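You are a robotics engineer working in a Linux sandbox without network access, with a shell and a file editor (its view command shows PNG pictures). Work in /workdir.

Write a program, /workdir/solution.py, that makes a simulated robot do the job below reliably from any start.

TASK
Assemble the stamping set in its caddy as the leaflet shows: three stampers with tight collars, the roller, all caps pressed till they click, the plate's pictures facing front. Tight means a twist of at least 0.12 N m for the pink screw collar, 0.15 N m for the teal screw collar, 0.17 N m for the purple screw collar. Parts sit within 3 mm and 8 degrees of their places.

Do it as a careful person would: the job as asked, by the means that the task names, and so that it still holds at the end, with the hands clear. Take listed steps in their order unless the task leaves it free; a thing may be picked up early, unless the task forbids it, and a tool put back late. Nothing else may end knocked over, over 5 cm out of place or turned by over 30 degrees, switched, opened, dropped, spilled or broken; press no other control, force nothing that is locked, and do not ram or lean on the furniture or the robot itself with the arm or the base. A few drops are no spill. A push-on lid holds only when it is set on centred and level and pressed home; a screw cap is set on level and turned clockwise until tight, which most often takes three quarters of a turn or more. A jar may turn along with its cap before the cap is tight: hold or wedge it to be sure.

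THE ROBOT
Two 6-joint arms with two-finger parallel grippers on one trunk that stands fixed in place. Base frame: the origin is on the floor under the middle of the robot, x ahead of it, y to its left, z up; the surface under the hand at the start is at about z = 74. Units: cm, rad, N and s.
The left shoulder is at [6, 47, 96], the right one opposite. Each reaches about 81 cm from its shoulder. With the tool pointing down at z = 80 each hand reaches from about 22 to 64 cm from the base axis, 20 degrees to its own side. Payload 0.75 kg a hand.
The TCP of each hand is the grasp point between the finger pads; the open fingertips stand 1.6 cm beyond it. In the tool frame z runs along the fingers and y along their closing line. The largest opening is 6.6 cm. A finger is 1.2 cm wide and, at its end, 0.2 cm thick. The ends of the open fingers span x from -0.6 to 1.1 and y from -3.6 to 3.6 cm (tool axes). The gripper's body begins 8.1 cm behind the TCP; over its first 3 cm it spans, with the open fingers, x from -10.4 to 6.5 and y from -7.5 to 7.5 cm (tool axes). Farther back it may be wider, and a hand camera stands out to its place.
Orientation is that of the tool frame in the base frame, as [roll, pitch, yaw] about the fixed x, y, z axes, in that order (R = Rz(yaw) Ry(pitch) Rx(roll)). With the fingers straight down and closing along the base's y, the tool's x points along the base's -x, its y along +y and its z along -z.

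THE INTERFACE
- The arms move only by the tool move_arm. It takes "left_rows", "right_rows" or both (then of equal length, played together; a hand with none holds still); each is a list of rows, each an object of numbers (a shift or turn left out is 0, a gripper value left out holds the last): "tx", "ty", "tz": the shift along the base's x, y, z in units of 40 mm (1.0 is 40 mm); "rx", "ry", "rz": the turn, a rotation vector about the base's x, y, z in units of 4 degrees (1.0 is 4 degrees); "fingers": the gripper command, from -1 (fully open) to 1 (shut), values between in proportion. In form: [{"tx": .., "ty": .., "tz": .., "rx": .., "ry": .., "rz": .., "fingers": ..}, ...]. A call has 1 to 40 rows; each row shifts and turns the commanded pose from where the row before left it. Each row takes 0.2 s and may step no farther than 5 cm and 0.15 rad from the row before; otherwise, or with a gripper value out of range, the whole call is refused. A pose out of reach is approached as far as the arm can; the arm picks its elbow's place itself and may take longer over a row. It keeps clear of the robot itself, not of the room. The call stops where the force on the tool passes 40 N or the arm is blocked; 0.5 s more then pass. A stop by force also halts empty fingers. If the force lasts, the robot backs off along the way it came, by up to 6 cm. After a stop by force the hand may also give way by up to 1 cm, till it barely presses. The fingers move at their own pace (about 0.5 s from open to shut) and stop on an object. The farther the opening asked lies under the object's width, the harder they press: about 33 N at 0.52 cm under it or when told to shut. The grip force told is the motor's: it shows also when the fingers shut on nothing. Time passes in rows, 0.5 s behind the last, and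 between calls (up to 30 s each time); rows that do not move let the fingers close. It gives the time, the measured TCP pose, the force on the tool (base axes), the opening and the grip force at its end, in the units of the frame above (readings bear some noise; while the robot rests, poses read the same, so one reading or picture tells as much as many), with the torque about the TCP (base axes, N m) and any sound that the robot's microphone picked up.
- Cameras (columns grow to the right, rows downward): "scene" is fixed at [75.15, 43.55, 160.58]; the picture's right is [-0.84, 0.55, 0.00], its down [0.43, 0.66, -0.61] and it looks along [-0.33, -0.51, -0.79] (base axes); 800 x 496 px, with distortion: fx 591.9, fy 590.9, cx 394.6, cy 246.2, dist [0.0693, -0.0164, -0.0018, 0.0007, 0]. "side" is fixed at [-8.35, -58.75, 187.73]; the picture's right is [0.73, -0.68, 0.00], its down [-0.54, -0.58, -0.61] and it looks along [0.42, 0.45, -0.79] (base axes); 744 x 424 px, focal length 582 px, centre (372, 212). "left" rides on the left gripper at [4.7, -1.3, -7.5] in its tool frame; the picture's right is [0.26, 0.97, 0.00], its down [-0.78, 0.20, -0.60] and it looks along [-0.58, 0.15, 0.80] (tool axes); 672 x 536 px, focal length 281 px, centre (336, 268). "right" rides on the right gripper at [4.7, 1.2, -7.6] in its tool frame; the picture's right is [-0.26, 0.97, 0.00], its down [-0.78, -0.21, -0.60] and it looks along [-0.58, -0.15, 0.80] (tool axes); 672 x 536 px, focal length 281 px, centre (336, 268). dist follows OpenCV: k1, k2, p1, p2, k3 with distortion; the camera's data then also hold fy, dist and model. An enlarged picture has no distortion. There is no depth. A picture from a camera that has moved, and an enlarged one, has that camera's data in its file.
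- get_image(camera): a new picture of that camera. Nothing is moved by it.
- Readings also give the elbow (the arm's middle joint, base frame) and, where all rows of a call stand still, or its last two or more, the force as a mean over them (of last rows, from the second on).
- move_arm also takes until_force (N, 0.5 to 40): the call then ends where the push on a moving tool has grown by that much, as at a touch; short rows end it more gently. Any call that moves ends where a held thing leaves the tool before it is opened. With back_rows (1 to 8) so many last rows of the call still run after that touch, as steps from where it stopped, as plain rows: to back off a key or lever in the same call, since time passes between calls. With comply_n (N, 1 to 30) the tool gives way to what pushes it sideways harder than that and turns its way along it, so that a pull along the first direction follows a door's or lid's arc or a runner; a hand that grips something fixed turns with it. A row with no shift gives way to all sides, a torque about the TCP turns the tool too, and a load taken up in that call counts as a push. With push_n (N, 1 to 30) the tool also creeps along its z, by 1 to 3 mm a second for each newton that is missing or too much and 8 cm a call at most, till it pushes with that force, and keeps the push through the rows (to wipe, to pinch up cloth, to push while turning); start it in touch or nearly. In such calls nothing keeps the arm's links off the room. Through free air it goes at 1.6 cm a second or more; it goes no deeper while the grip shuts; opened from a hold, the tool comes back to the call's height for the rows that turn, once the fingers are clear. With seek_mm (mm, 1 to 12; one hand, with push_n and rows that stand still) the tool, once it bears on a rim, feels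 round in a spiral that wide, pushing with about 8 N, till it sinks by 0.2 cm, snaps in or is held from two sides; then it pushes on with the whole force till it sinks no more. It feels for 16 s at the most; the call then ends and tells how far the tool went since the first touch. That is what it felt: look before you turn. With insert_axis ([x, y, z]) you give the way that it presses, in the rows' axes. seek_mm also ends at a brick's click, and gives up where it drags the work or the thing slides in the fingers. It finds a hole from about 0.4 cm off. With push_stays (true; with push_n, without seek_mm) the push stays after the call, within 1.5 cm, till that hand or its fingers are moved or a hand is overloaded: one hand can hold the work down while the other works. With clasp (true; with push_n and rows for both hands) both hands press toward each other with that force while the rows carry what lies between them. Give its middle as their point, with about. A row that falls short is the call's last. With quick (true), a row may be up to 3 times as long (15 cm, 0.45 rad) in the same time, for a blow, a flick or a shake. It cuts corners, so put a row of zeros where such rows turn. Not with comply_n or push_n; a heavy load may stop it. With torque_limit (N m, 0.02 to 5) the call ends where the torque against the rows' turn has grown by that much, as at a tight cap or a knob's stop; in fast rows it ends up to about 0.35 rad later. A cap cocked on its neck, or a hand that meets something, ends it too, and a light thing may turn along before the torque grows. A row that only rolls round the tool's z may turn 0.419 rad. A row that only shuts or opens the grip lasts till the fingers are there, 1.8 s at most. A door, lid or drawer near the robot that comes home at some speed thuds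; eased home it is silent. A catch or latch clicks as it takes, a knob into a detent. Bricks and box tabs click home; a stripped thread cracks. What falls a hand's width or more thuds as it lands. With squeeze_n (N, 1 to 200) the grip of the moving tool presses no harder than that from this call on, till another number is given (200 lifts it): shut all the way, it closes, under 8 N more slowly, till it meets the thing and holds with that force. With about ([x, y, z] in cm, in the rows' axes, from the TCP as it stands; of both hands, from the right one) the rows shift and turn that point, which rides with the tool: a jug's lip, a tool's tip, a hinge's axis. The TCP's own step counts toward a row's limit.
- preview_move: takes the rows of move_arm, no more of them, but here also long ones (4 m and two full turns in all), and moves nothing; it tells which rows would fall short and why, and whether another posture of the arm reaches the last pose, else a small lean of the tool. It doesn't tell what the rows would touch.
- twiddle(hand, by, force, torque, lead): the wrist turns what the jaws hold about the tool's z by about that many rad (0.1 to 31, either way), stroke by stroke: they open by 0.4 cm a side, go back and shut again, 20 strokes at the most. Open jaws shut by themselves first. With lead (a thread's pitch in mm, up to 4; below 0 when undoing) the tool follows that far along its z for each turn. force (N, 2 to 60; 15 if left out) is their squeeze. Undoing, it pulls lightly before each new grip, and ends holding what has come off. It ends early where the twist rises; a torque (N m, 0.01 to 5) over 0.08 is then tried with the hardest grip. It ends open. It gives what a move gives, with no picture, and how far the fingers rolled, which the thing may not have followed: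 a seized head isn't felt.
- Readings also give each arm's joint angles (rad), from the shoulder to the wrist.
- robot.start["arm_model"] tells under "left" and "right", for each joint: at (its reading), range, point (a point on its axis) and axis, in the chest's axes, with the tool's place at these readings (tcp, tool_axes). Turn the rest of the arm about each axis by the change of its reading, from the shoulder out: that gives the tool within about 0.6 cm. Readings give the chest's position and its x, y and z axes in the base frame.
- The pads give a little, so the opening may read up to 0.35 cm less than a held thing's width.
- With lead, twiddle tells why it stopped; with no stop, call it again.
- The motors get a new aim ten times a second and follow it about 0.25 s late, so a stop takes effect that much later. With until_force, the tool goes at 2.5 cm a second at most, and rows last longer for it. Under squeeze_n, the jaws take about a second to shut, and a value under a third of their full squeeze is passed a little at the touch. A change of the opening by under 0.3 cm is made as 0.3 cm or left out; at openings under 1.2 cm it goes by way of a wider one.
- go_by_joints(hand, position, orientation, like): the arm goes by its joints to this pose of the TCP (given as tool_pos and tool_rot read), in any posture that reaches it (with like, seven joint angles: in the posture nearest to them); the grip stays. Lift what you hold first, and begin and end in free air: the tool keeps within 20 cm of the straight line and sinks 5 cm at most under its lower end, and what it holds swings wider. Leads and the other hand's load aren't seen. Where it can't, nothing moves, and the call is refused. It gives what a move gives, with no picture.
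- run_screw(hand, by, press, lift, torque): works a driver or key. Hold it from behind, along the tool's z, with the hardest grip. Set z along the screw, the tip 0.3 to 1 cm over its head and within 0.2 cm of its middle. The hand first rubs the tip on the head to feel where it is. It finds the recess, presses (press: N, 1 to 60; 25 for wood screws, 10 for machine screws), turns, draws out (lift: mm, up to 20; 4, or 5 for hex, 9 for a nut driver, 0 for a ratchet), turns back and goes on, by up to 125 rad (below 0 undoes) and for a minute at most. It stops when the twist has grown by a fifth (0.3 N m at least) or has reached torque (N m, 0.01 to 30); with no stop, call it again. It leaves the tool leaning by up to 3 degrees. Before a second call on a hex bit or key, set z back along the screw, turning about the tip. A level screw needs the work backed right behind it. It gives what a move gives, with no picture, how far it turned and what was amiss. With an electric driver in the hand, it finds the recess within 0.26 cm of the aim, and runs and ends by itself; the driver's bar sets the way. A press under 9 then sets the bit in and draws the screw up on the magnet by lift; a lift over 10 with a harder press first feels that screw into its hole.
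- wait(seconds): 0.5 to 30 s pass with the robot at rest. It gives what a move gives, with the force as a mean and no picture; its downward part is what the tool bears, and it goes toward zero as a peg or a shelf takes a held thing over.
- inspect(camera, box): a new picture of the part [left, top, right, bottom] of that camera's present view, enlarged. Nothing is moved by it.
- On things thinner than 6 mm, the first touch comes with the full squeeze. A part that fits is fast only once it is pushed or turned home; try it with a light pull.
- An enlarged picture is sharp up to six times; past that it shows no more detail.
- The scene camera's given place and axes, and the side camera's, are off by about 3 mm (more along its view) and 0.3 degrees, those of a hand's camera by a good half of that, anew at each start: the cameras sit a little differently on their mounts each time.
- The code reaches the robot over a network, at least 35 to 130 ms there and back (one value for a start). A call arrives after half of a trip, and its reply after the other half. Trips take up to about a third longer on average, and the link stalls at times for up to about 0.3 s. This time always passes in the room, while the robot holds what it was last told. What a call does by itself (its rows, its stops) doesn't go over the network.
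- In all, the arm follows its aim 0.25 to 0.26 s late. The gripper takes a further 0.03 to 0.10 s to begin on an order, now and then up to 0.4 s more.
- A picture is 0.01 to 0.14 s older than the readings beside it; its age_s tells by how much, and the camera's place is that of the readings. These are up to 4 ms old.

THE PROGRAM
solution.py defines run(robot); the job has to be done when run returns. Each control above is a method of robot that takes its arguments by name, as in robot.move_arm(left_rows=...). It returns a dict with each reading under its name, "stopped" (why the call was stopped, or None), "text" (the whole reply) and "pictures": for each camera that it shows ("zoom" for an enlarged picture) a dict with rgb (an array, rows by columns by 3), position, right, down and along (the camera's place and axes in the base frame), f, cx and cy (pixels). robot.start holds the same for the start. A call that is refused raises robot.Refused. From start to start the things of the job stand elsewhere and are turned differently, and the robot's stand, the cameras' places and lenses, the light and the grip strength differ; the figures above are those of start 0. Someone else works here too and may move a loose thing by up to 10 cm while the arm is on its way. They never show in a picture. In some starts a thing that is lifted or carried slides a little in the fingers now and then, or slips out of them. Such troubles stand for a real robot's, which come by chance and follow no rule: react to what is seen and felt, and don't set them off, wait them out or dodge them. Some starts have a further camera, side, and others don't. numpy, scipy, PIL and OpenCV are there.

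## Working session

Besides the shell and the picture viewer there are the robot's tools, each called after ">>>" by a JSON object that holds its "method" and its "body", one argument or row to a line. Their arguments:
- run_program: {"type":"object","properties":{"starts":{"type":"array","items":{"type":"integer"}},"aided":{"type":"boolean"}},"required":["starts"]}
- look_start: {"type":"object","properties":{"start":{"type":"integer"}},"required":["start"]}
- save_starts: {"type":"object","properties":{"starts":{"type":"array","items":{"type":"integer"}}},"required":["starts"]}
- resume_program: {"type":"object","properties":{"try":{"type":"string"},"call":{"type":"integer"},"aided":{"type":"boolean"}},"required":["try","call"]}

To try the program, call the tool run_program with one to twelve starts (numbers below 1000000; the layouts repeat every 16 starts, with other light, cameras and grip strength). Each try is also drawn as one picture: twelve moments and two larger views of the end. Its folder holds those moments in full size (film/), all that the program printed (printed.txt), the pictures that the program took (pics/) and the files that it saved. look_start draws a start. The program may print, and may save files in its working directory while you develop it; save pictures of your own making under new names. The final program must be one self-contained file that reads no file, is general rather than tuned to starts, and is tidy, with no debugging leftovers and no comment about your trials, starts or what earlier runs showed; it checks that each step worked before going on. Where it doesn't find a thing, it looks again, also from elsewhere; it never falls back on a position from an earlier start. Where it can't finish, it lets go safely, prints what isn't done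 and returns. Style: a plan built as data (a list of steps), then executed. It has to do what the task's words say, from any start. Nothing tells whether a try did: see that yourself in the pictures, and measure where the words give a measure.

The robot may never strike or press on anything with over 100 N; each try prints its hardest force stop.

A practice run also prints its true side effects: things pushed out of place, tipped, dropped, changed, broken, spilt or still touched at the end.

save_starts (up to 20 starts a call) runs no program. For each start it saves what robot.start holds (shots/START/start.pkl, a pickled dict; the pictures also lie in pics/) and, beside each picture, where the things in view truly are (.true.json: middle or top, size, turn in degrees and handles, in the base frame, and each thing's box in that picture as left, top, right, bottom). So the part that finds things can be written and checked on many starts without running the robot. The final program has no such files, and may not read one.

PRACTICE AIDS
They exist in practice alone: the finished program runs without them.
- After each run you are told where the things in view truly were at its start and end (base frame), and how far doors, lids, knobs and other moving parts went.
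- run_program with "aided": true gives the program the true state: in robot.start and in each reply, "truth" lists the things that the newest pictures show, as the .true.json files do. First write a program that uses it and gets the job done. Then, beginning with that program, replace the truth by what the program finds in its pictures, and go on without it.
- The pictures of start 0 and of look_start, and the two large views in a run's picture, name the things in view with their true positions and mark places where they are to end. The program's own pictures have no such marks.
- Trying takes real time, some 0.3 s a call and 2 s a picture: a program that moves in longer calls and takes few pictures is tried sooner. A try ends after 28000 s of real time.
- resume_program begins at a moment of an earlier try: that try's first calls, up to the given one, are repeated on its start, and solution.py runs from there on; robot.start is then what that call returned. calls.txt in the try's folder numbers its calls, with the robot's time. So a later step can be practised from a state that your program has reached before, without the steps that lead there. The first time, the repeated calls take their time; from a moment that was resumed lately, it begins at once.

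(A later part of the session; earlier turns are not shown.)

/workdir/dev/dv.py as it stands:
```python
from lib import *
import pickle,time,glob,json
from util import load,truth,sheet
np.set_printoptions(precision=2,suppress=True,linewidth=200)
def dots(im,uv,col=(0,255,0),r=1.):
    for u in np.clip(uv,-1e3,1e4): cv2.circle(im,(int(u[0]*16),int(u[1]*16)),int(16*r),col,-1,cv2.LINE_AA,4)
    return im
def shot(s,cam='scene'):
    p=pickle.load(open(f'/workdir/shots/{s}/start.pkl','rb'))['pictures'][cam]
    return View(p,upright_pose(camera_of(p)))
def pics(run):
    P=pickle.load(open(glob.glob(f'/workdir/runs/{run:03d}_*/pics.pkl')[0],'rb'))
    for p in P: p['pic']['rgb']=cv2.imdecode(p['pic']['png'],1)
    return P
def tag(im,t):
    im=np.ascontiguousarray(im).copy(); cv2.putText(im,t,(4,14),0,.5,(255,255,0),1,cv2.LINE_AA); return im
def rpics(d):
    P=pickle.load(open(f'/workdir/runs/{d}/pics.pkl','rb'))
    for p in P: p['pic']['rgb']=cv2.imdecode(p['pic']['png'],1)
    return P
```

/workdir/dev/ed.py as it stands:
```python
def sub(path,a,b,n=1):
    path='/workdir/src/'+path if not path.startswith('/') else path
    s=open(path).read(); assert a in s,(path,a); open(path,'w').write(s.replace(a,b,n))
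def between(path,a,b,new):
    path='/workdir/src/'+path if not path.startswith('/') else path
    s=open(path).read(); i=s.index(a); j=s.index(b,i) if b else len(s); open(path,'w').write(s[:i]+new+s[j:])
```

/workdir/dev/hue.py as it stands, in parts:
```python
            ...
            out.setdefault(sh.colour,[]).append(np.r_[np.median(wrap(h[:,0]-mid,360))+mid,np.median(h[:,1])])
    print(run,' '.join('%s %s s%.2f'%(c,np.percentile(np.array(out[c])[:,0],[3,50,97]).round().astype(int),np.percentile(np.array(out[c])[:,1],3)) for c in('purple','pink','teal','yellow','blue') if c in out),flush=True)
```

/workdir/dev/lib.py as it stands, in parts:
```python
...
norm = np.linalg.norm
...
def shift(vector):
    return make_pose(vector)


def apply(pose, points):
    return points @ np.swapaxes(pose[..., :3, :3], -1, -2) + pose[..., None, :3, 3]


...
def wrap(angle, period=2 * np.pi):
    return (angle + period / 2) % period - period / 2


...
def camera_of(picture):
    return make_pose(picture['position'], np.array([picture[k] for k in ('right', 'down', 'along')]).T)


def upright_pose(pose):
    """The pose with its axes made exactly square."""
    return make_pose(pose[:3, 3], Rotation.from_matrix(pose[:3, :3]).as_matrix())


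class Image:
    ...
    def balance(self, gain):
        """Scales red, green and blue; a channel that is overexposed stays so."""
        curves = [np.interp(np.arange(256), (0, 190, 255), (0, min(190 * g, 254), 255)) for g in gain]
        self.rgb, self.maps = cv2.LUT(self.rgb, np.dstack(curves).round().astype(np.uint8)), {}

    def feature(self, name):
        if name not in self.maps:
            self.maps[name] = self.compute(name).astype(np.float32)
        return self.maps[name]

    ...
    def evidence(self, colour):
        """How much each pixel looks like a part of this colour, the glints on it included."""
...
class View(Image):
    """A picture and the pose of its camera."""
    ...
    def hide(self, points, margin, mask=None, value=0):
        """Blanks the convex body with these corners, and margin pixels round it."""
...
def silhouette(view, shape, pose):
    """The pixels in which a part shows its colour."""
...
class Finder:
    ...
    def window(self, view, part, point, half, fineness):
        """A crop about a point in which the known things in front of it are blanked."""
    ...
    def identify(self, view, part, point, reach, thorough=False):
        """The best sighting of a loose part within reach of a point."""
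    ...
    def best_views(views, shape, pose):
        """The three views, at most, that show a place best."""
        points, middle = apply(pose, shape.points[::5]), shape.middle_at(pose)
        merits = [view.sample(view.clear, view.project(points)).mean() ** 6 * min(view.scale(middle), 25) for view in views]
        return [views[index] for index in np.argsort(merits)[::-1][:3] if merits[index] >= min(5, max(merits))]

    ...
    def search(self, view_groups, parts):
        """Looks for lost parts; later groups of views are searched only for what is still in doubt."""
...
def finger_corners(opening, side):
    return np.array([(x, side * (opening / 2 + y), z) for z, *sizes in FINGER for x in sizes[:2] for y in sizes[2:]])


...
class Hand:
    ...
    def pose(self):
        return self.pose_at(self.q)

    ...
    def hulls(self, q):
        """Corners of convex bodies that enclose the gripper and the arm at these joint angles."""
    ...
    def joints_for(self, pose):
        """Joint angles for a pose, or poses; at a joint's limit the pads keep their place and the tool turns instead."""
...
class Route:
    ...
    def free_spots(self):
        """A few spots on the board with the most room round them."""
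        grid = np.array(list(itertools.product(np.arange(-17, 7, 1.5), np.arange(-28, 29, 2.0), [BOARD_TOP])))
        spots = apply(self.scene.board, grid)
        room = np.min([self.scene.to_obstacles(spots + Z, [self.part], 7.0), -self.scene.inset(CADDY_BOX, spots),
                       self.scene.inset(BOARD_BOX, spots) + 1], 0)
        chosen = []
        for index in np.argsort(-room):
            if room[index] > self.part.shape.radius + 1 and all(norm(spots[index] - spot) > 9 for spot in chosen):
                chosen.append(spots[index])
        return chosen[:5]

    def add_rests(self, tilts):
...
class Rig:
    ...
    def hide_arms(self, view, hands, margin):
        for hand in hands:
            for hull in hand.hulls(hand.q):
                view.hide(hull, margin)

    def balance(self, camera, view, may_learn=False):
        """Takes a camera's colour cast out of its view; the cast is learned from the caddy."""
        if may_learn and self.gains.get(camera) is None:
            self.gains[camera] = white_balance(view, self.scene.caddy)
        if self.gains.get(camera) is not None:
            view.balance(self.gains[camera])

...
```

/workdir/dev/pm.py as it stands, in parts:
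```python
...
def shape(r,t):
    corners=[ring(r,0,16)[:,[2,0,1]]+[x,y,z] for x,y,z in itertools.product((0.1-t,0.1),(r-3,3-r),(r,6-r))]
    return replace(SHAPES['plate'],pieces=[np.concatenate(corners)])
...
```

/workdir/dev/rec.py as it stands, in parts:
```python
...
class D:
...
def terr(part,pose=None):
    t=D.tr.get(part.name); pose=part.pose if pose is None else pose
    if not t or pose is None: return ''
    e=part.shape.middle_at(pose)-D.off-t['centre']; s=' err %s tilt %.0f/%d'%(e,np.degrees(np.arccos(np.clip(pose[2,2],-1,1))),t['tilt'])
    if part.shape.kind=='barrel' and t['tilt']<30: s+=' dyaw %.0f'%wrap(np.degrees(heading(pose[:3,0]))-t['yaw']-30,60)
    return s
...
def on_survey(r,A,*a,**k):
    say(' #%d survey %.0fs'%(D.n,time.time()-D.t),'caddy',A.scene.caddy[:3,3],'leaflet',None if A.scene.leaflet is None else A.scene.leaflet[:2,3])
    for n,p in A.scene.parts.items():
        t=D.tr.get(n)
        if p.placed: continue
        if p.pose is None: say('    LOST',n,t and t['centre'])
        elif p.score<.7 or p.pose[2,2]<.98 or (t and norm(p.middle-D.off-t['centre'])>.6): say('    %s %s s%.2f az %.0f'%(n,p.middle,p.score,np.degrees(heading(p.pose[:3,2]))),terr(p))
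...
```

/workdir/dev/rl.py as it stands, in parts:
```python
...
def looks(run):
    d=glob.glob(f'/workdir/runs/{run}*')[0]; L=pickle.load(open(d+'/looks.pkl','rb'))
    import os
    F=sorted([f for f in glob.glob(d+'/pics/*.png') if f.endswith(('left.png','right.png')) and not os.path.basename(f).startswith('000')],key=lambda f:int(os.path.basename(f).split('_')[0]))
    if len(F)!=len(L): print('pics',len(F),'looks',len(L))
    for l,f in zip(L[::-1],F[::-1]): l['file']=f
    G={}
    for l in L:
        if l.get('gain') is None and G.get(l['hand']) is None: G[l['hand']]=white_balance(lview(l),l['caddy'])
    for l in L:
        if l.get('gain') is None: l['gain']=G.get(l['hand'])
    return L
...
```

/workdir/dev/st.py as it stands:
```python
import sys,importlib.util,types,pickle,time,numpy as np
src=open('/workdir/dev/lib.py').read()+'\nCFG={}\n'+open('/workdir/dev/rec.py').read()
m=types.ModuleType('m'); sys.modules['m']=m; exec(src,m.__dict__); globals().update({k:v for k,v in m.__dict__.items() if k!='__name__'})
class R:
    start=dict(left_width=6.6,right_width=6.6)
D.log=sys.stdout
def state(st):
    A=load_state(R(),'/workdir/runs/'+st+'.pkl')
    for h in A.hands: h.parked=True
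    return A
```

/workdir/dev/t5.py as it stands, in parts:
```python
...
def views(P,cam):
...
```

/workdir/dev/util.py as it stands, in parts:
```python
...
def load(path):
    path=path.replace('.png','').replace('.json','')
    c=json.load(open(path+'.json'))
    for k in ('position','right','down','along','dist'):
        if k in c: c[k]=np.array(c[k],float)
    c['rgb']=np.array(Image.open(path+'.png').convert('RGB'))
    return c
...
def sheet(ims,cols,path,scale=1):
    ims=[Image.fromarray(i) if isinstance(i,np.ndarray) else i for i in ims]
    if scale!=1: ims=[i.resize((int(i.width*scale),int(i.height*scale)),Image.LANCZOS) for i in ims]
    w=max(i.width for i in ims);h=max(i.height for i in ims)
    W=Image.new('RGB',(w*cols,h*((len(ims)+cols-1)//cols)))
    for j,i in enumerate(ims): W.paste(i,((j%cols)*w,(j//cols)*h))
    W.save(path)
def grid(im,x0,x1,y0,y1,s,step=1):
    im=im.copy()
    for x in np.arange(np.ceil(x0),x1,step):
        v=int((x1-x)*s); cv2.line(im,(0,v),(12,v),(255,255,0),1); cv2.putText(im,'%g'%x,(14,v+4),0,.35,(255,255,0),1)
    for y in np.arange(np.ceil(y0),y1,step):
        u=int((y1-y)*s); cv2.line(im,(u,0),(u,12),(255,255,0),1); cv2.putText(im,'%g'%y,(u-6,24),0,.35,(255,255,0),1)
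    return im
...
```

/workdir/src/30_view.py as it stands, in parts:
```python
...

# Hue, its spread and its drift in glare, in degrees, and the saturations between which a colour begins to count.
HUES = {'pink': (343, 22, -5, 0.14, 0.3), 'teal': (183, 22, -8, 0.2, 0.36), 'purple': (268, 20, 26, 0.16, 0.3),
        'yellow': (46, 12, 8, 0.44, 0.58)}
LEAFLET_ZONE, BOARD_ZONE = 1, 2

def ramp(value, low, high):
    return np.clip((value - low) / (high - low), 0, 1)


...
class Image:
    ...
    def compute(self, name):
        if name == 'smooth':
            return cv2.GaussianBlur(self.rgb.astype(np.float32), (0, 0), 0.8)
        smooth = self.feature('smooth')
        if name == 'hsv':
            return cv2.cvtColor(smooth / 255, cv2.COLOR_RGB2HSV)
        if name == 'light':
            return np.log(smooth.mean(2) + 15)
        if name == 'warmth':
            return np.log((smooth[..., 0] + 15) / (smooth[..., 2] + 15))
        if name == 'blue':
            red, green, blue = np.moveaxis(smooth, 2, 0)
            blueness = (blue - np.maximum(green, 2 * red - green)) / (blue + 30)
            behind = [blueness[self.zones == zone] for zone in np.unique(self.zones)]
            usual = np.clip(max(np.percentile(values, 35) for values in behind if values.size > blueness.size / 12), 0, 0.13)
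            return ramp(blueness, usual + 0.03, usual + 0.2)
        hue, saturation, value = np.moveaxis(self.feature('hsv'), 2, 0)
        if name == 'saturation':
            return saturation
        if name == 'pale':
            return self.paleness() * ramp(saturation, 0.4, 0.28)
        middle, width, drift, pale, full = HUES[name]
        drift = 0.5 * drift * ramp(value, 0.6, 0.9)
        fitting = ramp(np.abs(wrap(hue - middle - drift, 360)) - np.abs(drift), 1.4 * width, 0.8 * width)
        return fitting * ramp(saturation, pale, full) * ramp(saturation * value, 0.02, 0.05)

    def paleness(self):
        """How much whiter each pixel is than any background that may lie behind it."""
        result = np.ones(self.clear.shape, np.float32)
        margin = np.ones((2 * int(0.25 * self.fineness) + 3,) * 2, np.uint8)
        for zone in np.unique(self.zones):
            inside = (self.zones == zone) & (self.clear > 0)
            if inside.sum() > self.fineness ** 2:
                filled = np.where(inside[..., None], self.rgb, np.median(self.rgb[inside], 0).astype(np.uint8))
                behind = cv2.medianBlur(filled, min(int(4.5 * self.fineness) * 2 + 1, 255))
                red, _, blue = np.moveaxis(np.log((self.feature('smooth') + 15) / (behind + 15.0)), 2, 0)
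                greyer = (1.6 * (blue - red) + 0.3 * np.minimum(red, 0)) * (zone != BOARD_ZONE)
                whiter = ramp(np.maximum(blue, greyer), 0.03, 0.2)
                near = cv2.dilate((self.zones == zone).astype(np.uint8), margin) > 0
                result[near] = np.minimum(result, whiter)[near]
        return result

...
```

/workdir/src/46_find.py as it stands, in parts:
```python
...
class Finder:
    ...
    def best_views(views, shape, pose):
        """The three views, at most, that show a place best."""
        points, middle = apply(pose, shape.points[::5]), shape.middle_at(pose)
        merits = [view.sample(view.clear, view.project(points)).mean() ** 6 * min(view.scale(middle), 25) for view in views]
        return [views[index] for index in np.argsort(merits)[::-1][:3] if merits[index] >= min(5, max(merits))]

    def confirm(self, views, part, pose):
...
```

View /workdir/tmp/a.png

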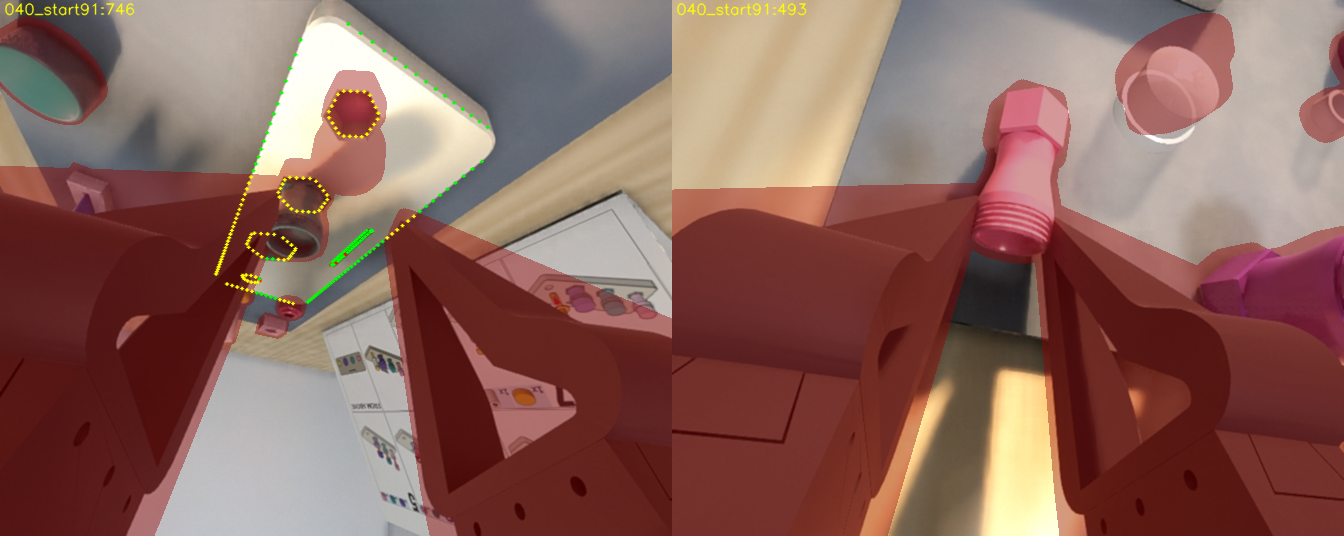

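```bash
cd /workdir/dev; cat v1.py; echo ------; cat v2.py; echo -----; cat util.py | head -30; ls ../runs/040_start91/pics | sed -n 1,2000p | grep png | awk -F_ '$1>600 && $1<680' | tr '\n' ' '; sed -n 615,675p ../runs/040_start91/calls.txt | cut -c1-100 | grep -n "inspect\|image" | head -40
```

```text
from rl import *
import sys
run=sys.argv[1]; ns=[int(a) for a in sys.argv[2:]]
L=looks(run); ims=[]
if not ns: print([(l['n'],l['hand'][0]) for l in L][:40]); sys.exit()
for l in L:
    if l['n'] in ns:
        v=lview(l); im=np.ascontiguousarray(load(l['file'])['rgb'].copy())
        e=caddy_edges(v,l['caddy'])
        for p in v.project(e.points):
            if abs(p).max()<2000: cv2.circle(im,tuple(np.round(p*16).astype(int)),16,(255,0,0),-1,cv2.LINE_AA,4)
        cv2.putText(im,str(l['n']),(5,20),0,.7,(255,255,0),2); ims.append(im)
while len(ims)%2: ims.append(ims[0]*0)
cv2.imwrite('/workdir/tmp/a.png',np.concatenate([np.concatenate(ims[i:i+2],1) for i in range(0,len(ims),2)])[...,::-1])
------
from rl import *
import sys
# v2.py RUN n n n : crops round the held part with the model drawn
run=sys.argv[1]; ns=[int(a) for a in sys.argv[2:]]
L=looks(run); ims=[]
for i,l in enumerate(L):
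    if l['n'] in ns:
        v=lview(l); c=v.crop(apply(l['tool'],PAD[None]+[0,0,1.5])[0],6,33); im=np.ascontiguousarray(c.rgb.copy())
        im=cv2.resize(im,(400,400)); k=400/c.rgb.shape[0]
        for n,(pose,pl,s) in l['parts'].items():
            if pose is not None and norm(pose[:3,3]-l['tool'][:3,3])<8:
                for _,px in outlines(c,SHAPES[n],pose): cv2.polylines(im,[np.round(px*16*k).astype(np.int32)],True,(0,255,0) if n==l['held'] else (255,255,0),1,cv2.LINE_AA,4)
        print(l['n'],'tcp',l['tool'][:3,3]-l['off'],'q',l['q'])
        ims.append(tag(im,str(l['n'])))
sheet(ims,min(3,len(ims)),'/workdir/tmp/a.png')
-----
import json, numpy as np, cv2, pickle, glob
from PIL import Image
def load(path):
    path=path.replace('.png','').replace('.json','')
    c=json.load(open(path+'.json'))
    for k in ('position','right','down','along','dist'):
        if k in c: c[k]=np.array(c[k],float)
    c['rgb']=np.array(Image.open(path+'.png').convert('RGB'))
    return c
def Rc(c): return np.array([c['right'],c['down'],c['along']]).T
def K(c): return np.array([[c['f'],0,c['cx']],[0,c.get('fy',c['f']),c['cy']],[0,0,1.]])
def ray(c,uv):
    uv=np.array(uv,float).reshape(-1,1,2)
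    n=cv2.undistortPoints(uv,K(c),c.get('dist',np.zeros(5))).reshape(-1,2)
    return np.c_[n,np.ones(len(n))]@Rc(c).T
def onz(c,uv,z):
    d=ray(c,uv); t=(z-c['position'][2])/d[:,2]
    return c['position']+d*t[:,None]
def proj(c,P):
    P=(np.array(P,float).reshape(-1,3)-c['position'])@Rc(c)
    return cv2.projectPoints(P,np.zeros(3),np.zeros(3),K(c),c.get('dist',np.zeros(5)))[0].reshape(-1,2)
def truth(s):
    T={}
    for f in glob.glob(f'/workdir/shots/{s}/pics/*.true.json'):
        for t in json.load(open(f))['things']: T[t['name']]=t
    return T
def ortho(c,z,x0,x1,y0,y1,s):
    # picture: up = +x, left = +y
    xs=x1-(np.arange(int((x1-x0)*s))+.5)/s; ys=y1-(np.arange(int((y1-y0)*s))+.5)/s
    X,Y=np.meshgrid(xs,ys,indexing='ij')
604_left.png 613_left.png 617_left.png 622_left.png 625_left.png 629_left.png 634_left.png 644_left.png 649_left.png 655_left.png 658_left.png 667_scene.png 668_zoom.png 669_zoom.png 670_zoom.png 671_zoom.png 672_zoom.png 673_zoom.png 674_side.png 675_zoom.png 676_zoom.png 677_zoom.png 678_zoom.png 679_zoom.png 8:622 940.0 s get_image
9:623 940.1 s inspect
10:624 940.2 s inspect
11:625 940.3 s inspect
12:626 940.4 s inspect
13:627 940.5 s inspect
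14:628 940.6 s inspect
15:629 940.7 s get_image
16:630 940.8 s inspect
17:631 940.9 s inspect
18:632 941.0 s inspect
19:633 941.1 s inspect
20:634 941.2 s inspect
21:635 941.3 s inspect
24:638 955.3 s get_image
27:641 958.0 s get_image
30:644 960.7 s get_image
33:647 964.6 s get_image
36:650 968.1 s get_image
39:653 971.0 s get_image
44:658 980.5 s get_image
47:661 983.3 s get_image
50:664 985.8 s get_image
53:667 989.7 s get_image
56:670 993.0 s get_image
59:673 995.9 s get_image
```

```bash
cd /workdir/dev; cat > sv.py <<'E'
# sv.py RUN_startS stateI_N groupIndex [names...] : replay a survey from the saved pictures
from st import *
import glob,os,sys
import util
from util import load,sheet
import rl
run,stt,k=sys.argv[1],sys.argv[2],int(sys.argv[3]); names=sys.argv[4:]
A=state(run+'/'+stt); n=D.n
F=sorted(glob.glob(f'/workdir/runs/{run}/pics/*.png'),key=lambda f:int(os.path.basename(f).split('_')[0]))
groups=[]
for i,f in enumerate(F):
    if f.endswith('scene.png') and F[i+1].endswith('zoom.png'):
        g=[f]
        for h in F[i+1:]:
            if h.endswith(('zoom.png','side.png')): g.append(h)
            else: break
        groups.append(g)
print(len(groups),'groups',[os.path.basename(g[0]) for g in groups])
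G=[];cam=None
for f in groups[k]:
    if not f.endswith('zoom.png'): cam=f.split('_')[-1][:-4]; G.append([]); continue
    v=View(load(f),A.fixed_poses[cam]); A.hide_arms(v,A.hands,3); A.balance(cam,v); G[-1].append(v)
for p in A.scene.parts.values():
    if not p.placed and (not names or p.name in names): p.pose=None; p.score=0
D.t=time.time()
A.finder.search(G,[p for p in A.scene.parts.values() if not p.placed]); on_survey(None,A)
ims=[]
for nme in names:
    p=A.scene.parts[nme]; t=D.tr[nme]; pt=np.array(t['centre'])+D.off; print(nme,t['centre'],t['tilt'],p.pose is not None and (p.middle,p.score))
    for g in G:
        v=A.finder.best_views(g,p.shape,shift(pt-p.shape.middle))[0]
        c=A.finder.window(v,p,pt,6,24); s=A.finder.identify(v,p,pt,2,True); print('  identify',s.score,s.pose is not None and terr(p,s.pose))
        im=np.ascontiguousarray(c.rgb.copy())
        ims+=[cv2.resize(im,(300,300)),cv2.resize(np.dstack([c.evidence(p.shape.colour)*255*(.5+.5*c.clear)]*3).astype(np.uint8),(300,300))]
if ims: sheet(ims,4,'/workdir/tmp/a.png')
E
python sv.py 040_start91 state0_673 4 "pink barrel" "purple cap" "teal jelly" "purple jelly" "purple barrel"
```

```text
8 groups ['059_scene.png', '233_scene.png', '354_scene.png', '422_scene.png', '667_scene.png', '733_scene.png', '799_scene.png', '865_scene.png']Traceback (most recent call last):
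  File "/workdir/dev/sv.py", line 22, in <module>
    v=View(load(f),A.fixed_poses[cam]); A.hide_arms(v,A.hands,3); A.balance(cam,v); G[-1].append(v)
                                        ~~~~~~~~~~~^^^^^^^^^^^^^
  File "<string>", line 1916, in hide_arms
  File "<string>", line 1436, in q
  File "<string>", line 1432, in read_pose
  File "<string>", line 1428, in reading
KeyError: 'left_tool_pos'
```

View /workdir/tmp/a.png

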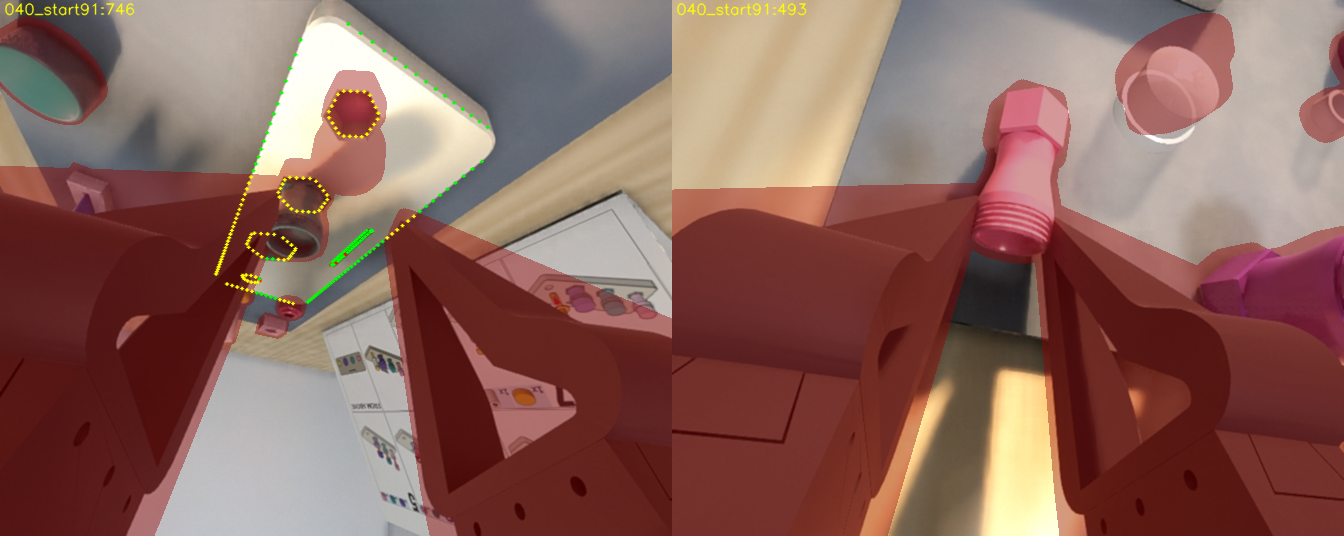

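```bash
cd /workdir/dev; python - <<'E'
s=open('sv.py').read()
s=s.replace("A.hide_arms(v,A.hands,3);","[v.hide(u,3) for h in A.hands for u in h.hulls(h.joints_for(h.parking))];")
open('sv.py','w').write(s)
E
python sv.py 040_start91 state0_673 4 "pink barrel" "purple cap" "teal jelly" "purple jelly" "purple barrel"
```

```text
8 groups ['059_scene.png', '233_scene.png', '354_scene.png', '422_scene.png', '667_scene.png', '733_scene.png', '799_scene.png', '865_scene.png']
 #673 survey 12s caddy [53.42 -2.02 77.2 ] leaflet [69.39 -8.66]
    LOST pink barrel [57.6, 24.0, 76.1]
    teal jelly [38.43 26.61 76.14] s0.89 az 118  err [-0.09  0.03  0.14] tilt 98/0
    purple barrel [46.53 27.04 77.13] s0.69 az 1  err [-0.29  0.36 -0.27] tilt 1/0 dyaw 4
    purple jelly [51.85 18.64 76.5 ] s0.77 az 113  err [ 0.03 -0.24  0.5 ] tilt 101/0
pink barrel [57.6, 24.0, 76.1] 90 False
  identify 0.33370438226947075  err [ 0.28  0.11 -0.06] tilt 87/90
  identify 0.3707173533502378  err [-0.02  0.13 -0.07] tilt 87/90
purple cap [37.7, 10.0, 75.8] 0 (array([37.63,  9.93, 75.75]), np.float64(0.874722915778044))
  identify 0.8136310963069691  err [-0.07  0.03 -0.05] tilt 0/0
  identify 0.93075901649215  err [-0.   -0.03 -0.03] tilt 0/0
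teal jelly [38.6, 26.6, 76.0] 0 (array([38.43, 26.61, 76.14]), np.float64(0.8908045677633454))
  identify 0.895702295700709  err [-0.1   0.03  0.13] tilt 99/0
  identify 0.821004249225153  err [ 0.01 -0.02 -0.03] tilt 0/0
purple jelly [51.9, 18.9, 76.0] 0 (array([51.85, 18.64, 76.5 ]), np.float64(0.7666389663911186))
  identify 0.8392012851751303  err [ 0.03 -0.24  0.51] tilt 100/0
  identify 0.7741717209544363  err [ 0.06  0.   -0.03] tilt 0/0
purple barrel [46.9, 26.7, 77.4] 0 (array([46.53, 27.04, 77.13]), np.float64(0.6912181662393225))
  identify 0.6765272232793993  err [-0.24  0.3  -0.17] tilt 1/0 dyaw 3
  identify 0.76354549382184  err [ 0.04  0.03 -0.05] tilt 3/0 dyaw 1
```

View /workdir/tmp/a.png

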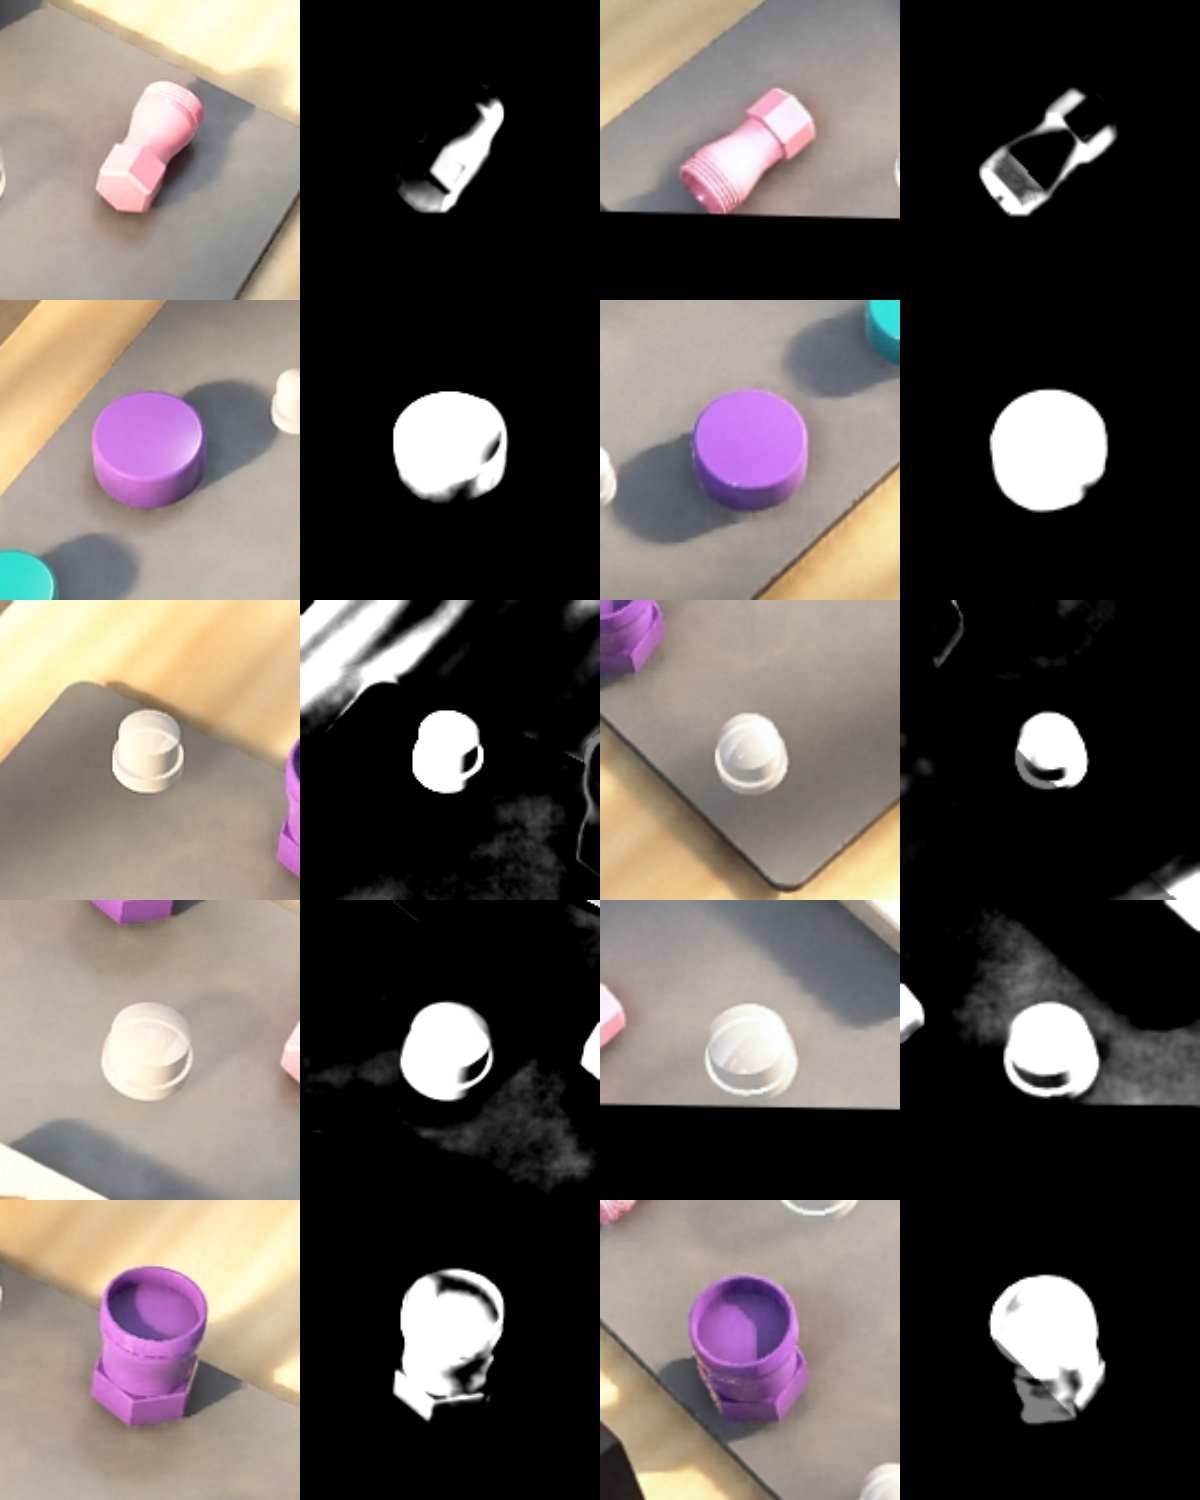

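```bash
cd /workdir/dev; cat > t2.py <<'E'
exec(open('sv.py').read().split("D.t=time.time()")[0])
import matplotlib; matplotlib.use('Agg'); import matplotlib.pyplot as plt
fig,ax=plt.subplots(2,4,figsize=(18,9))
for i,nme in enumerate(names):
    p=A.scene.parts[nme]; t=D.tr[nme]; pt=np.array(t['centre'])+D.off
    for j,g in enumerate(G):
        v=A.finder.best_views(g,p.shape,shift(pt-p.shape.middle))[0]
        c=A.finder.window(v,p,pt,5,24); h=c.feature('hsv')[c.clear>0][::3]; col=c.rgb[c.clear>0][::3]/255
        ax[i,2*j].scatter(wrap(h[:,0]-320,360)+320,h[:,1],c=col,s=4); ax[i,2*j].set_xlim(220,420); ax[i,2*j].grid()
        ax[i,2*j+1].scatter(wrap(h[:,0]-320,360)+320,h[:,2],c=col,s=4); ax[i,2*j+1].set_xlim(220,420); ax[i,2*j+1].grid()
print(A.gains)
plt.tight_layout(); plt.savefig('/workdir/tmp/a.png',dpi=75)
E
python t2.py 040_start91 state0_673 4 "pink barrel" "purple barrel"
```

```text
8 groups ['059_scene.png', '233_scene.png', '354_scene.png', '422_scene.png', '667_scene.png', '733_scene.png', '799_scene.png', '865_scene.png']Traceback (most recent call last):
  File "/workdir/dev/t2.py", line 2, in <module>
    import matplotlib; matplotlib.use('Agg'); import matplotlib.pyplot as plt
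    ^^^^^^^^^^^^^^^^^
ModuleNotFoundError: No module named 'matplotlib'
```

View /workdir/tmp/a.png

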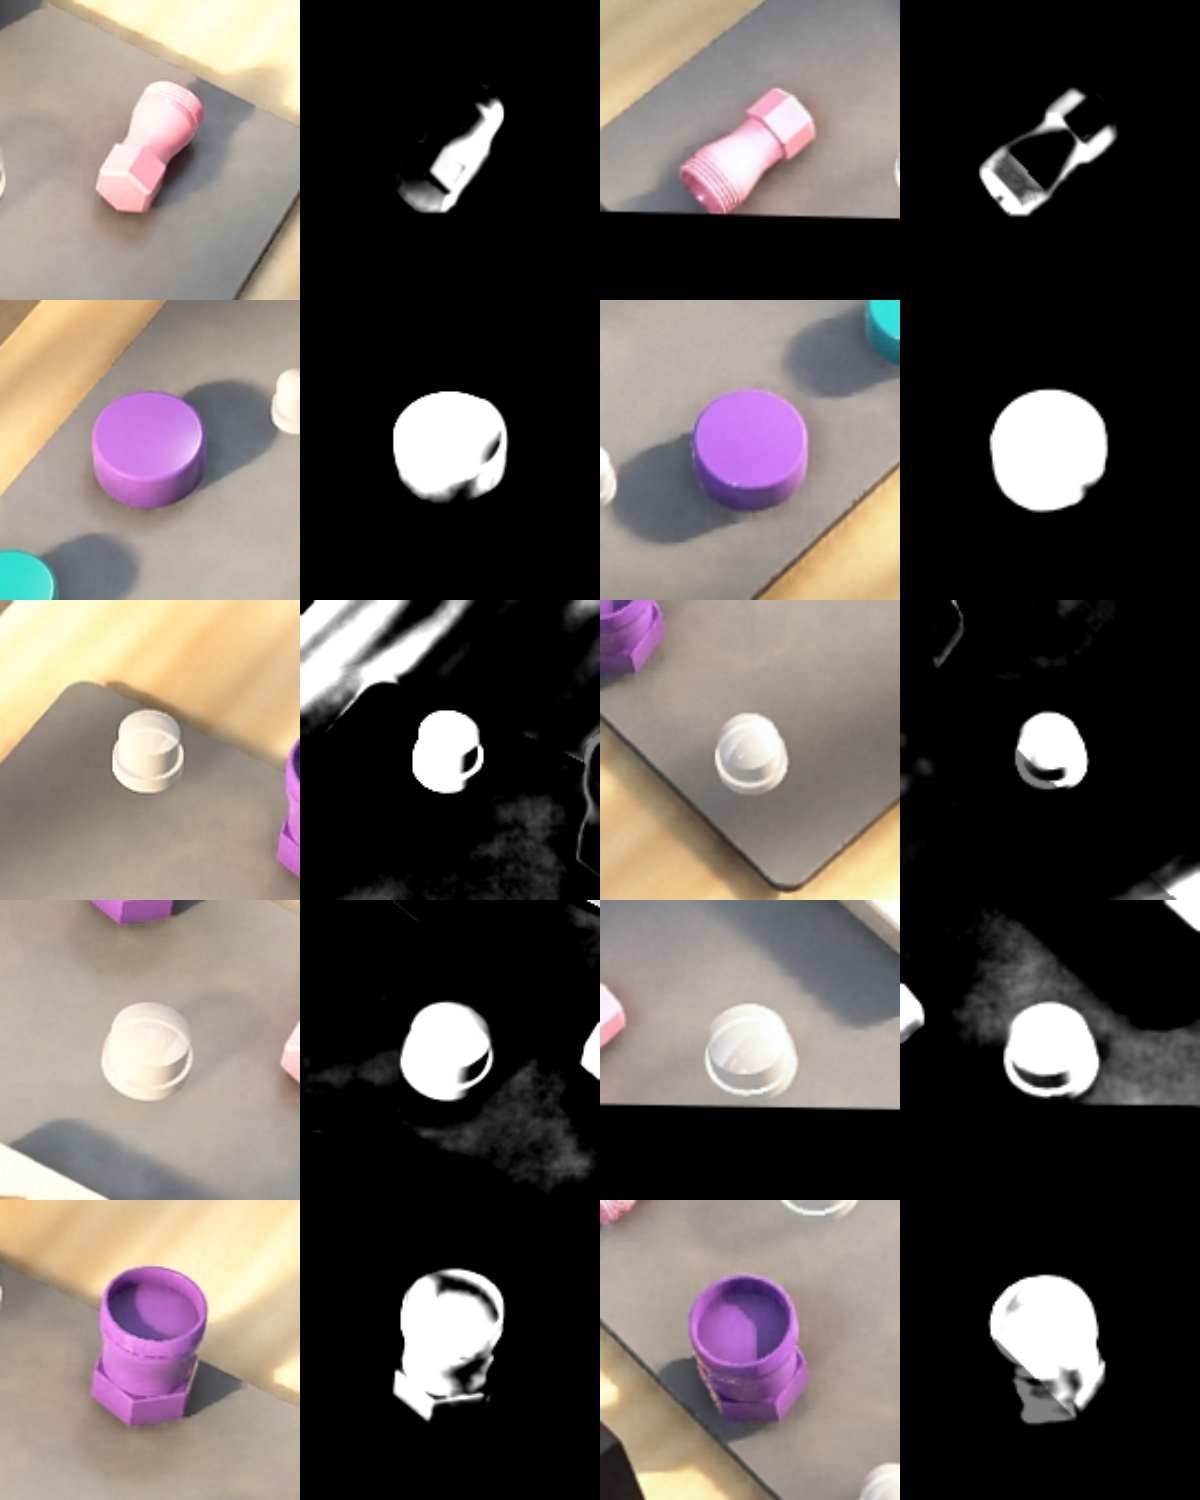

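```bash
cd /workdir/dev; cat > t2.py <<'E'
exec(open('sv.py').read().split("D.t=time.time()")[0])
print(A.gains)
for i,nme in enumerate(names):
    p=A.scene.parts[nme]; t=D.tr[nme]; pt=np.array(t['centre'])+D.off
    for j,g in enumerate(G):
        v=A.finder.best_views(g,p.shape,shift(pt-p.shape.middle))[0]
        c=A.finder.window(v,p,pt,5,24); s=A.finder.identify(v,p,pt,2,True)
        m=silhouette(c,p.shape,s.pose); ins=cv2.erode(m,np.ones((5,5)))>0; out=(cv2.dilate(m,np.ones((9,9)))==0)&(c.clear>0)
        for tagn,mm in(('in',ins),('out',out)):
            h=c.feature('hsv')[mm]; P=[5,25,50,75,95]
            print(nme,j,tagn,'hue',(np.percentile(wrap(h[:,0]-320,360)+320,P)).round(),'sat',np.percentile(h[:,1],P),'val',np.percentile(h[:,2],P))
E
python t2.py 040_start91 state0_673 4 "pink barrel" "purple barrel"
```

```text
8 groups ['059_scene.png', '233_scene.png', '354_scene.png', '422_scene.png', '667_scene.png', '733_scene.png', '799_scene.png', '865_scene.png']
{'left': array([1.05, 0.99, 0.96]), 'right': array([1.04, 0.99, 0.96]), 'scene': array([1.02, 1.  , 0.98]), 'side': array([1.06, 0.99, 0.95])}
pink barrel 0 in hue [329. 346. 350. 359. 368.] sat [0.05 0.11 0.23 0.31 0.42] val [0.36 0.86 0.99 1.   1.  ]
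pink barrel 0 out hue [376. 384. 388. 392. 415.] sat [0.04 0.08 0.13 0.16 0.25] val [0.55 0.64 0.71 0.75 1.  ]
pink barrel 1 in hue [223. 283. 324. 337. 352.] sat [0.02 0.05 0.12 0.24 0.38] val [0.82 0.95 0.98 0.99 1.  ]
pink barrel 1 out hue [248. 367. 377. 382. 397.] sat [0.02 0.04 0.08 0.13 0.3 ] val [0.54 0.59 0.64 0.68 0.81]
purple barrel 0 in hue [269. 290. 297. 299. 301.] sat [0.36 0.42 0.44 0.47 0.51] val [0.42 0.6  0.72 0.82 0.91]
purple barrel 0 out hue [384. 388. 391. 396. 410.] sat [0.13 0.16 0.2  0.26 0.38] val [0.56 0.66 0.7  0.88 1.  ]
purple barrel 1 in hue [262. 276. 285. 289. 296.] sat [0.37 0.45 0.48 0.51 0.62] val [0.38 0.46 0.58 0.75 0.84]
purple barrel 1 out hue [381. 383. 385. 387. 389.] sat [0.1  0.11 0.13 0.15 0.17] val [0.64 0.67 0.69 0.71 0.74]
```

```bash
cd /workdir/dev; cat > sve.py <<'E'
# sve.py RUN_startS ... : replay first surveys, print errors
from st import *
import glob,os,sys,io
from util import load
def first(run):
    S=sorted(glob.glob(f'/workdir/runs/{run}/state*.pkl'),key=lambda f:int(f.split('_')[-1][:-4]))[0]
    A=state(run+'/'+os.path.basename(S)[:-4]); n=D.n
    F=sorted(glob.glob(f'/workdir/runs/{run}/pics/*.png'),key=lambda f:int(os.path.basename(f).split('_')[0]))
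    i=next(i for i,f in enumerate(F) if f.endswith('scene.png') and F[i+1].endswith('zoom.png')); G=[]
    for j,f in enumerate(F[i:]):
        if j and not f.endswith(('zoom.png','side.png')): break
        if not f.endswith('zoom.png'): cam=f.split('_')[-1][:-4]; G.append([]); continue
        v=View(load(f),A.fixed_poses.get(cam,upright_pose(camera_of(load(f))))); [v.hide(u,3) for h in A.hands for u in h.hulls(h.joints_for(h.parking))]; A.balance(cam,v); G[-1].append(v)
    L=pickle.load(open(f'/workdir/runs/{run}/looks.pkl','rb'))
    H=[f for f in F[:i] if f.endswith(('left.png','right.png')) and not os.path.basename(f).startswith('000')]
    V=[]
    for l,f in zip(L,H):
        v=View(load(f),l['pose'])
        for side in(-1,1): v.hide(apply(l['tool'],finger_corners(l['opening'],side)),6)
        A.balance(l['hand'],v); V.append(v)
    for p in A.scene.parts.values(): p.pose=None; p.score=0
    t0=time.time(); A.finder.search(G+[V],list(A.scene.parts.values())); out=[]
    for nm,p in A.scene.parts.items():
        t=D.tr.get(nm)
        if p.pose is None: out.append('LOST '+nm); continue
        e=norm(p.middle-D.off-t['centre']); tl=np.degrees(np.arccos(p.pose[2,2]))
        if e>.8 or abs(tl-t['tilt'])>20: out.append('WRONG %s e%.1f %.0f/%d s%.2f'%(nm,e,tl,t['tilt'],p.score))
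        elif p.score<.6: out.append('%s s%.2f'%(nm,p.score))
    print(run,'%.0fs'%(time.time()-t0),'mean %.2f'%np.mean([p.score for p in A.scene.parts.values()]),'; '.join(out),flush=True)
for run in sys.argv[1:]:
    try: first(run)
    except Exception as e: print(run,'ERR',repr(e))
E
cd ../runs; A=$(ls -d 040_start*); B=$(ls -d 034_start*); cd ../dev; export OMP_NUM_THREADS=1 OPENBLAS_NUM_THREADS=1; (python sve.py $A > ../tmp/s_old1.txt & python sve.py $B > ../tmp/s_old2.txt; wait); cat ../tmp/s_old?.txt
```

```text
040_start80 21s mean 0.88 
040_start81 26s mean 0.85 WRONG pink jelly e0.3 2/99 s0.56
040_start82 20s mean 0.92 
040_start83 21s mean 0.92 
040_start84 18s mean 0.92 
040_start85 17s mean 0.88 WRONG purple barrel e0.8 1/0 s0.92
040_start86 29s mean 0.89 
040_start89 18s mean 0.85 
040_start90 14s mean 0.88 
040_start91 21s mean 0.85 WRONG teal jelly e0.2 98/0 s0.87; WRONG purple jelly e0.6 100/0 s0.81
040_start92 18s mean 0.91 
040_start95 26s mean 0.89 
034_start64 25s mean 0.89 
034_start65 25s mean 0.88 
034_start66 26s mean 0.87 
034_start68 19s mean 0.92 
034_start69 17s mean 0.91 
034_start70 18s mean 0.90 
034_start73 18s mean 0.88 
034_start75 20s mean 0.91 
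034_start76 18s mean 0.92 
034_start77 19s mean 0.90 WRONG purple barrel e0.9 15/16 s0.78
034_start78 21s mean 0.90 
034_start79 23s mean 0.89 
```

```bash
cd /workdir/dev; python - <<'E'
from ed import *
f='/workdir/src/30_view.py'
between(f,"# Hue, its spread and its drift","LEAFLET_ZONE, BOARD_ZONE","""# Each colour's span of hues and the margin round it, in degrees; the saturations between which it
# begins to count; and by how much glare may have washed it out.
HUES = {'pink': (324, 361, 13, 0.14, 0.3, 1.3), 'teal': (163, 200, 13, 0.2, 0.36, 1.0),
        'purple': (252, 299, 12, 0.16, 0.3, 1.0), 'yellow': (36.5, 57, 7, 0.44, 0.58, 0.0)}
""")
between(f,"        middle, width, drift, pale, full = HUES[name]","    def paleness(self):","""        low, high, margin, pale, full, washed = HUES[name]
        fitting = ramp(np.abs(wrap(hue - (low + high) / 2, 360)) - (high - low) / 2, margin, 0)
        saturation = saturation * (1 + washed * ramp(value, 0.88, 0.98))
        return fitting * ramp(saturation, pale, full) * ramp(saturation * value, 0.02, 0.05)

""")
f='/workdir/src/46_find.py'
sub(f,'''        """The three views, at most, that show a place best."""
''','''        """The three views, at most, that show a place best, each from another viewpoint."""
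''')
sub(f,'''        return [views[index] for index in np.argsort(merits)[::-1][:3] if merits[index] >= min(5, max(merits))]
''','''        chosen = []
        for index in np.argsort(merits)[::-1]:
            if merits[index] >= min(5, max(merits)) and all(norm(views[index].eye - view.eye) > 1 for view in chosen):
                chosen.append(views[index])
        return chosen[:3]
''')
E
sed -n 1,12p ../src/30_view.py; grep -n "def paleness" -B8 ../src/30_view.py; cd ..; python build.py; cd runs; A=$(ls -d 040_start*); B=$(ls -d 034_start*); cd ../dev; export OMP_NUM_THREADS=1 OPENBLAS_NUM_THREADS=1; (python sve.py $A > ../tmp/s_new1.txt & python sve.py $B > ../tmp/s_new2.txt; wait); cat ../tmp/s_new?.txt;  python sv.py 040_start91 state0_673 4 "pink barrel"  "purple barrel"
```

```text
# ---------------------------------------------------------------- pictures

# Each colour's span of hues and the margin round it, in degrees; the saturations between which it
# begins to count; and by how much glare may have washed it out.
HUES = {'pink': (324, 361, 13, 0.14, 0.3, 1.3), 'teal': (163, 200, 13, 0.2, 0.36, 1.0),
        'purple': (252, 299, 12, 0.16, 0.3, 1.0), 'yellow': (36.5, 57, 7, 0.44, 0.58, 0.0)}
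LEAFLET_ZONE, BOARD_ZONE = 1, 2


def ramp(value, low, high):
    return np.clip((value - low) / (high - low), 0, 1)

62-            return saturation
63-        if name == 'pale':
64-            return self.paleness() * ramp(saturation, 0.4, 0.28)
65-        low, high, margin, pale, full, washed = HUES[name]
66-        fitting = ramp(np.abs(wrap(hue - (low + high) / 2, 360)) - (high - low) / 2, margin, 0)
67-        saturation = saturation * (1 + washed * ramp(value, 0.88, 0.98))
68-        return fitting * ramp(saturation, pale, full) * ramp(saturation * value, 0.02, 0.05)
69-
70:    def paleness(self):
040_start80 21s mean 0.87 
040_start81 26s mean 0.86 pink jelly s0.59
040_start82 19s mean 0.91 
040_start83 20s mean 0.91 
040_start84 17s mean 0.92 
040_start85 14s mean 0.88 
040_start86 26s mean 0.89 
040_start89 18s mean 0.86 
040_start90 15s mean 0.89 
040_start91 25s mean 0.87 WRONG teal jelly e0.2 98/0 s0.84; WRONG purple barrel e0.8 2/0 s0.87
040_start92 19s mean 0.91 
040_start95 25s mean 0.88 
034_start64 28s mean 0.89 
034_start65 22s mean 0.89 
034_start66 27s mean 0.87 
034_start68 19s mean 0.92 
034_start69 16s mean 0.90 
034_start70 15s mean 0.89 
034_start73 19s mean 0.88 
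034_start75 22s mean 0.89 
034_start76 20s mean 0.90 
034_start77 20s mean 0.90 
034_start78 21s mean 0.90 
034_start79 24s mean 0.89 
8 groups ['059_scene.png', '233_scene.png', '354_scene.png', '422_scene.png', '667_scene.png', '733_scene.png', '799_scene.png', '865_scene.png']
 #673 survey 8s caddy [53.42 -2.02 77.2 ] leaflet [69.39 -8.66]
    pink barrel [57.48 24.04 76.04] s0.55 az 92  err [-0.04  0.06 -0.06] tilt 87/90
    teal jelly [38.43 26.61 76.14] s0.89 az 119  err [-0.09  0.03  0.14] tilt 98/0
    purple jelly [51.84 18.64 76.5 ] s0.78 az 113  err [ 0.02 -0.24  0.5 ] tilt 100/0
pink barrel [57.6, 24.0, 76.1] 90 (array([57.48, 24.04, 76.04]), np.float64(0.5483923806048728))
  identify 0.46065648516019186  err [ 0.04  0.15 -0.06] tilt 88/90
  identify 0.5633904258881585  err [-0.03  0.06 -0.06] tilt 87/90
purple barrel [46.9, 26.7, 77.4] 0 (array([46.59, 26.98, 77.23]), np.float64(0.8569981857897743))
  identify 0.8447349615513332  err [-0.2   0.26 -0.11] tilt 0/0 dyaw 1
  identify 0.8477605907884362  err [-0.05  0.12 -0.09] tilt 0/0 dyaw 13
```

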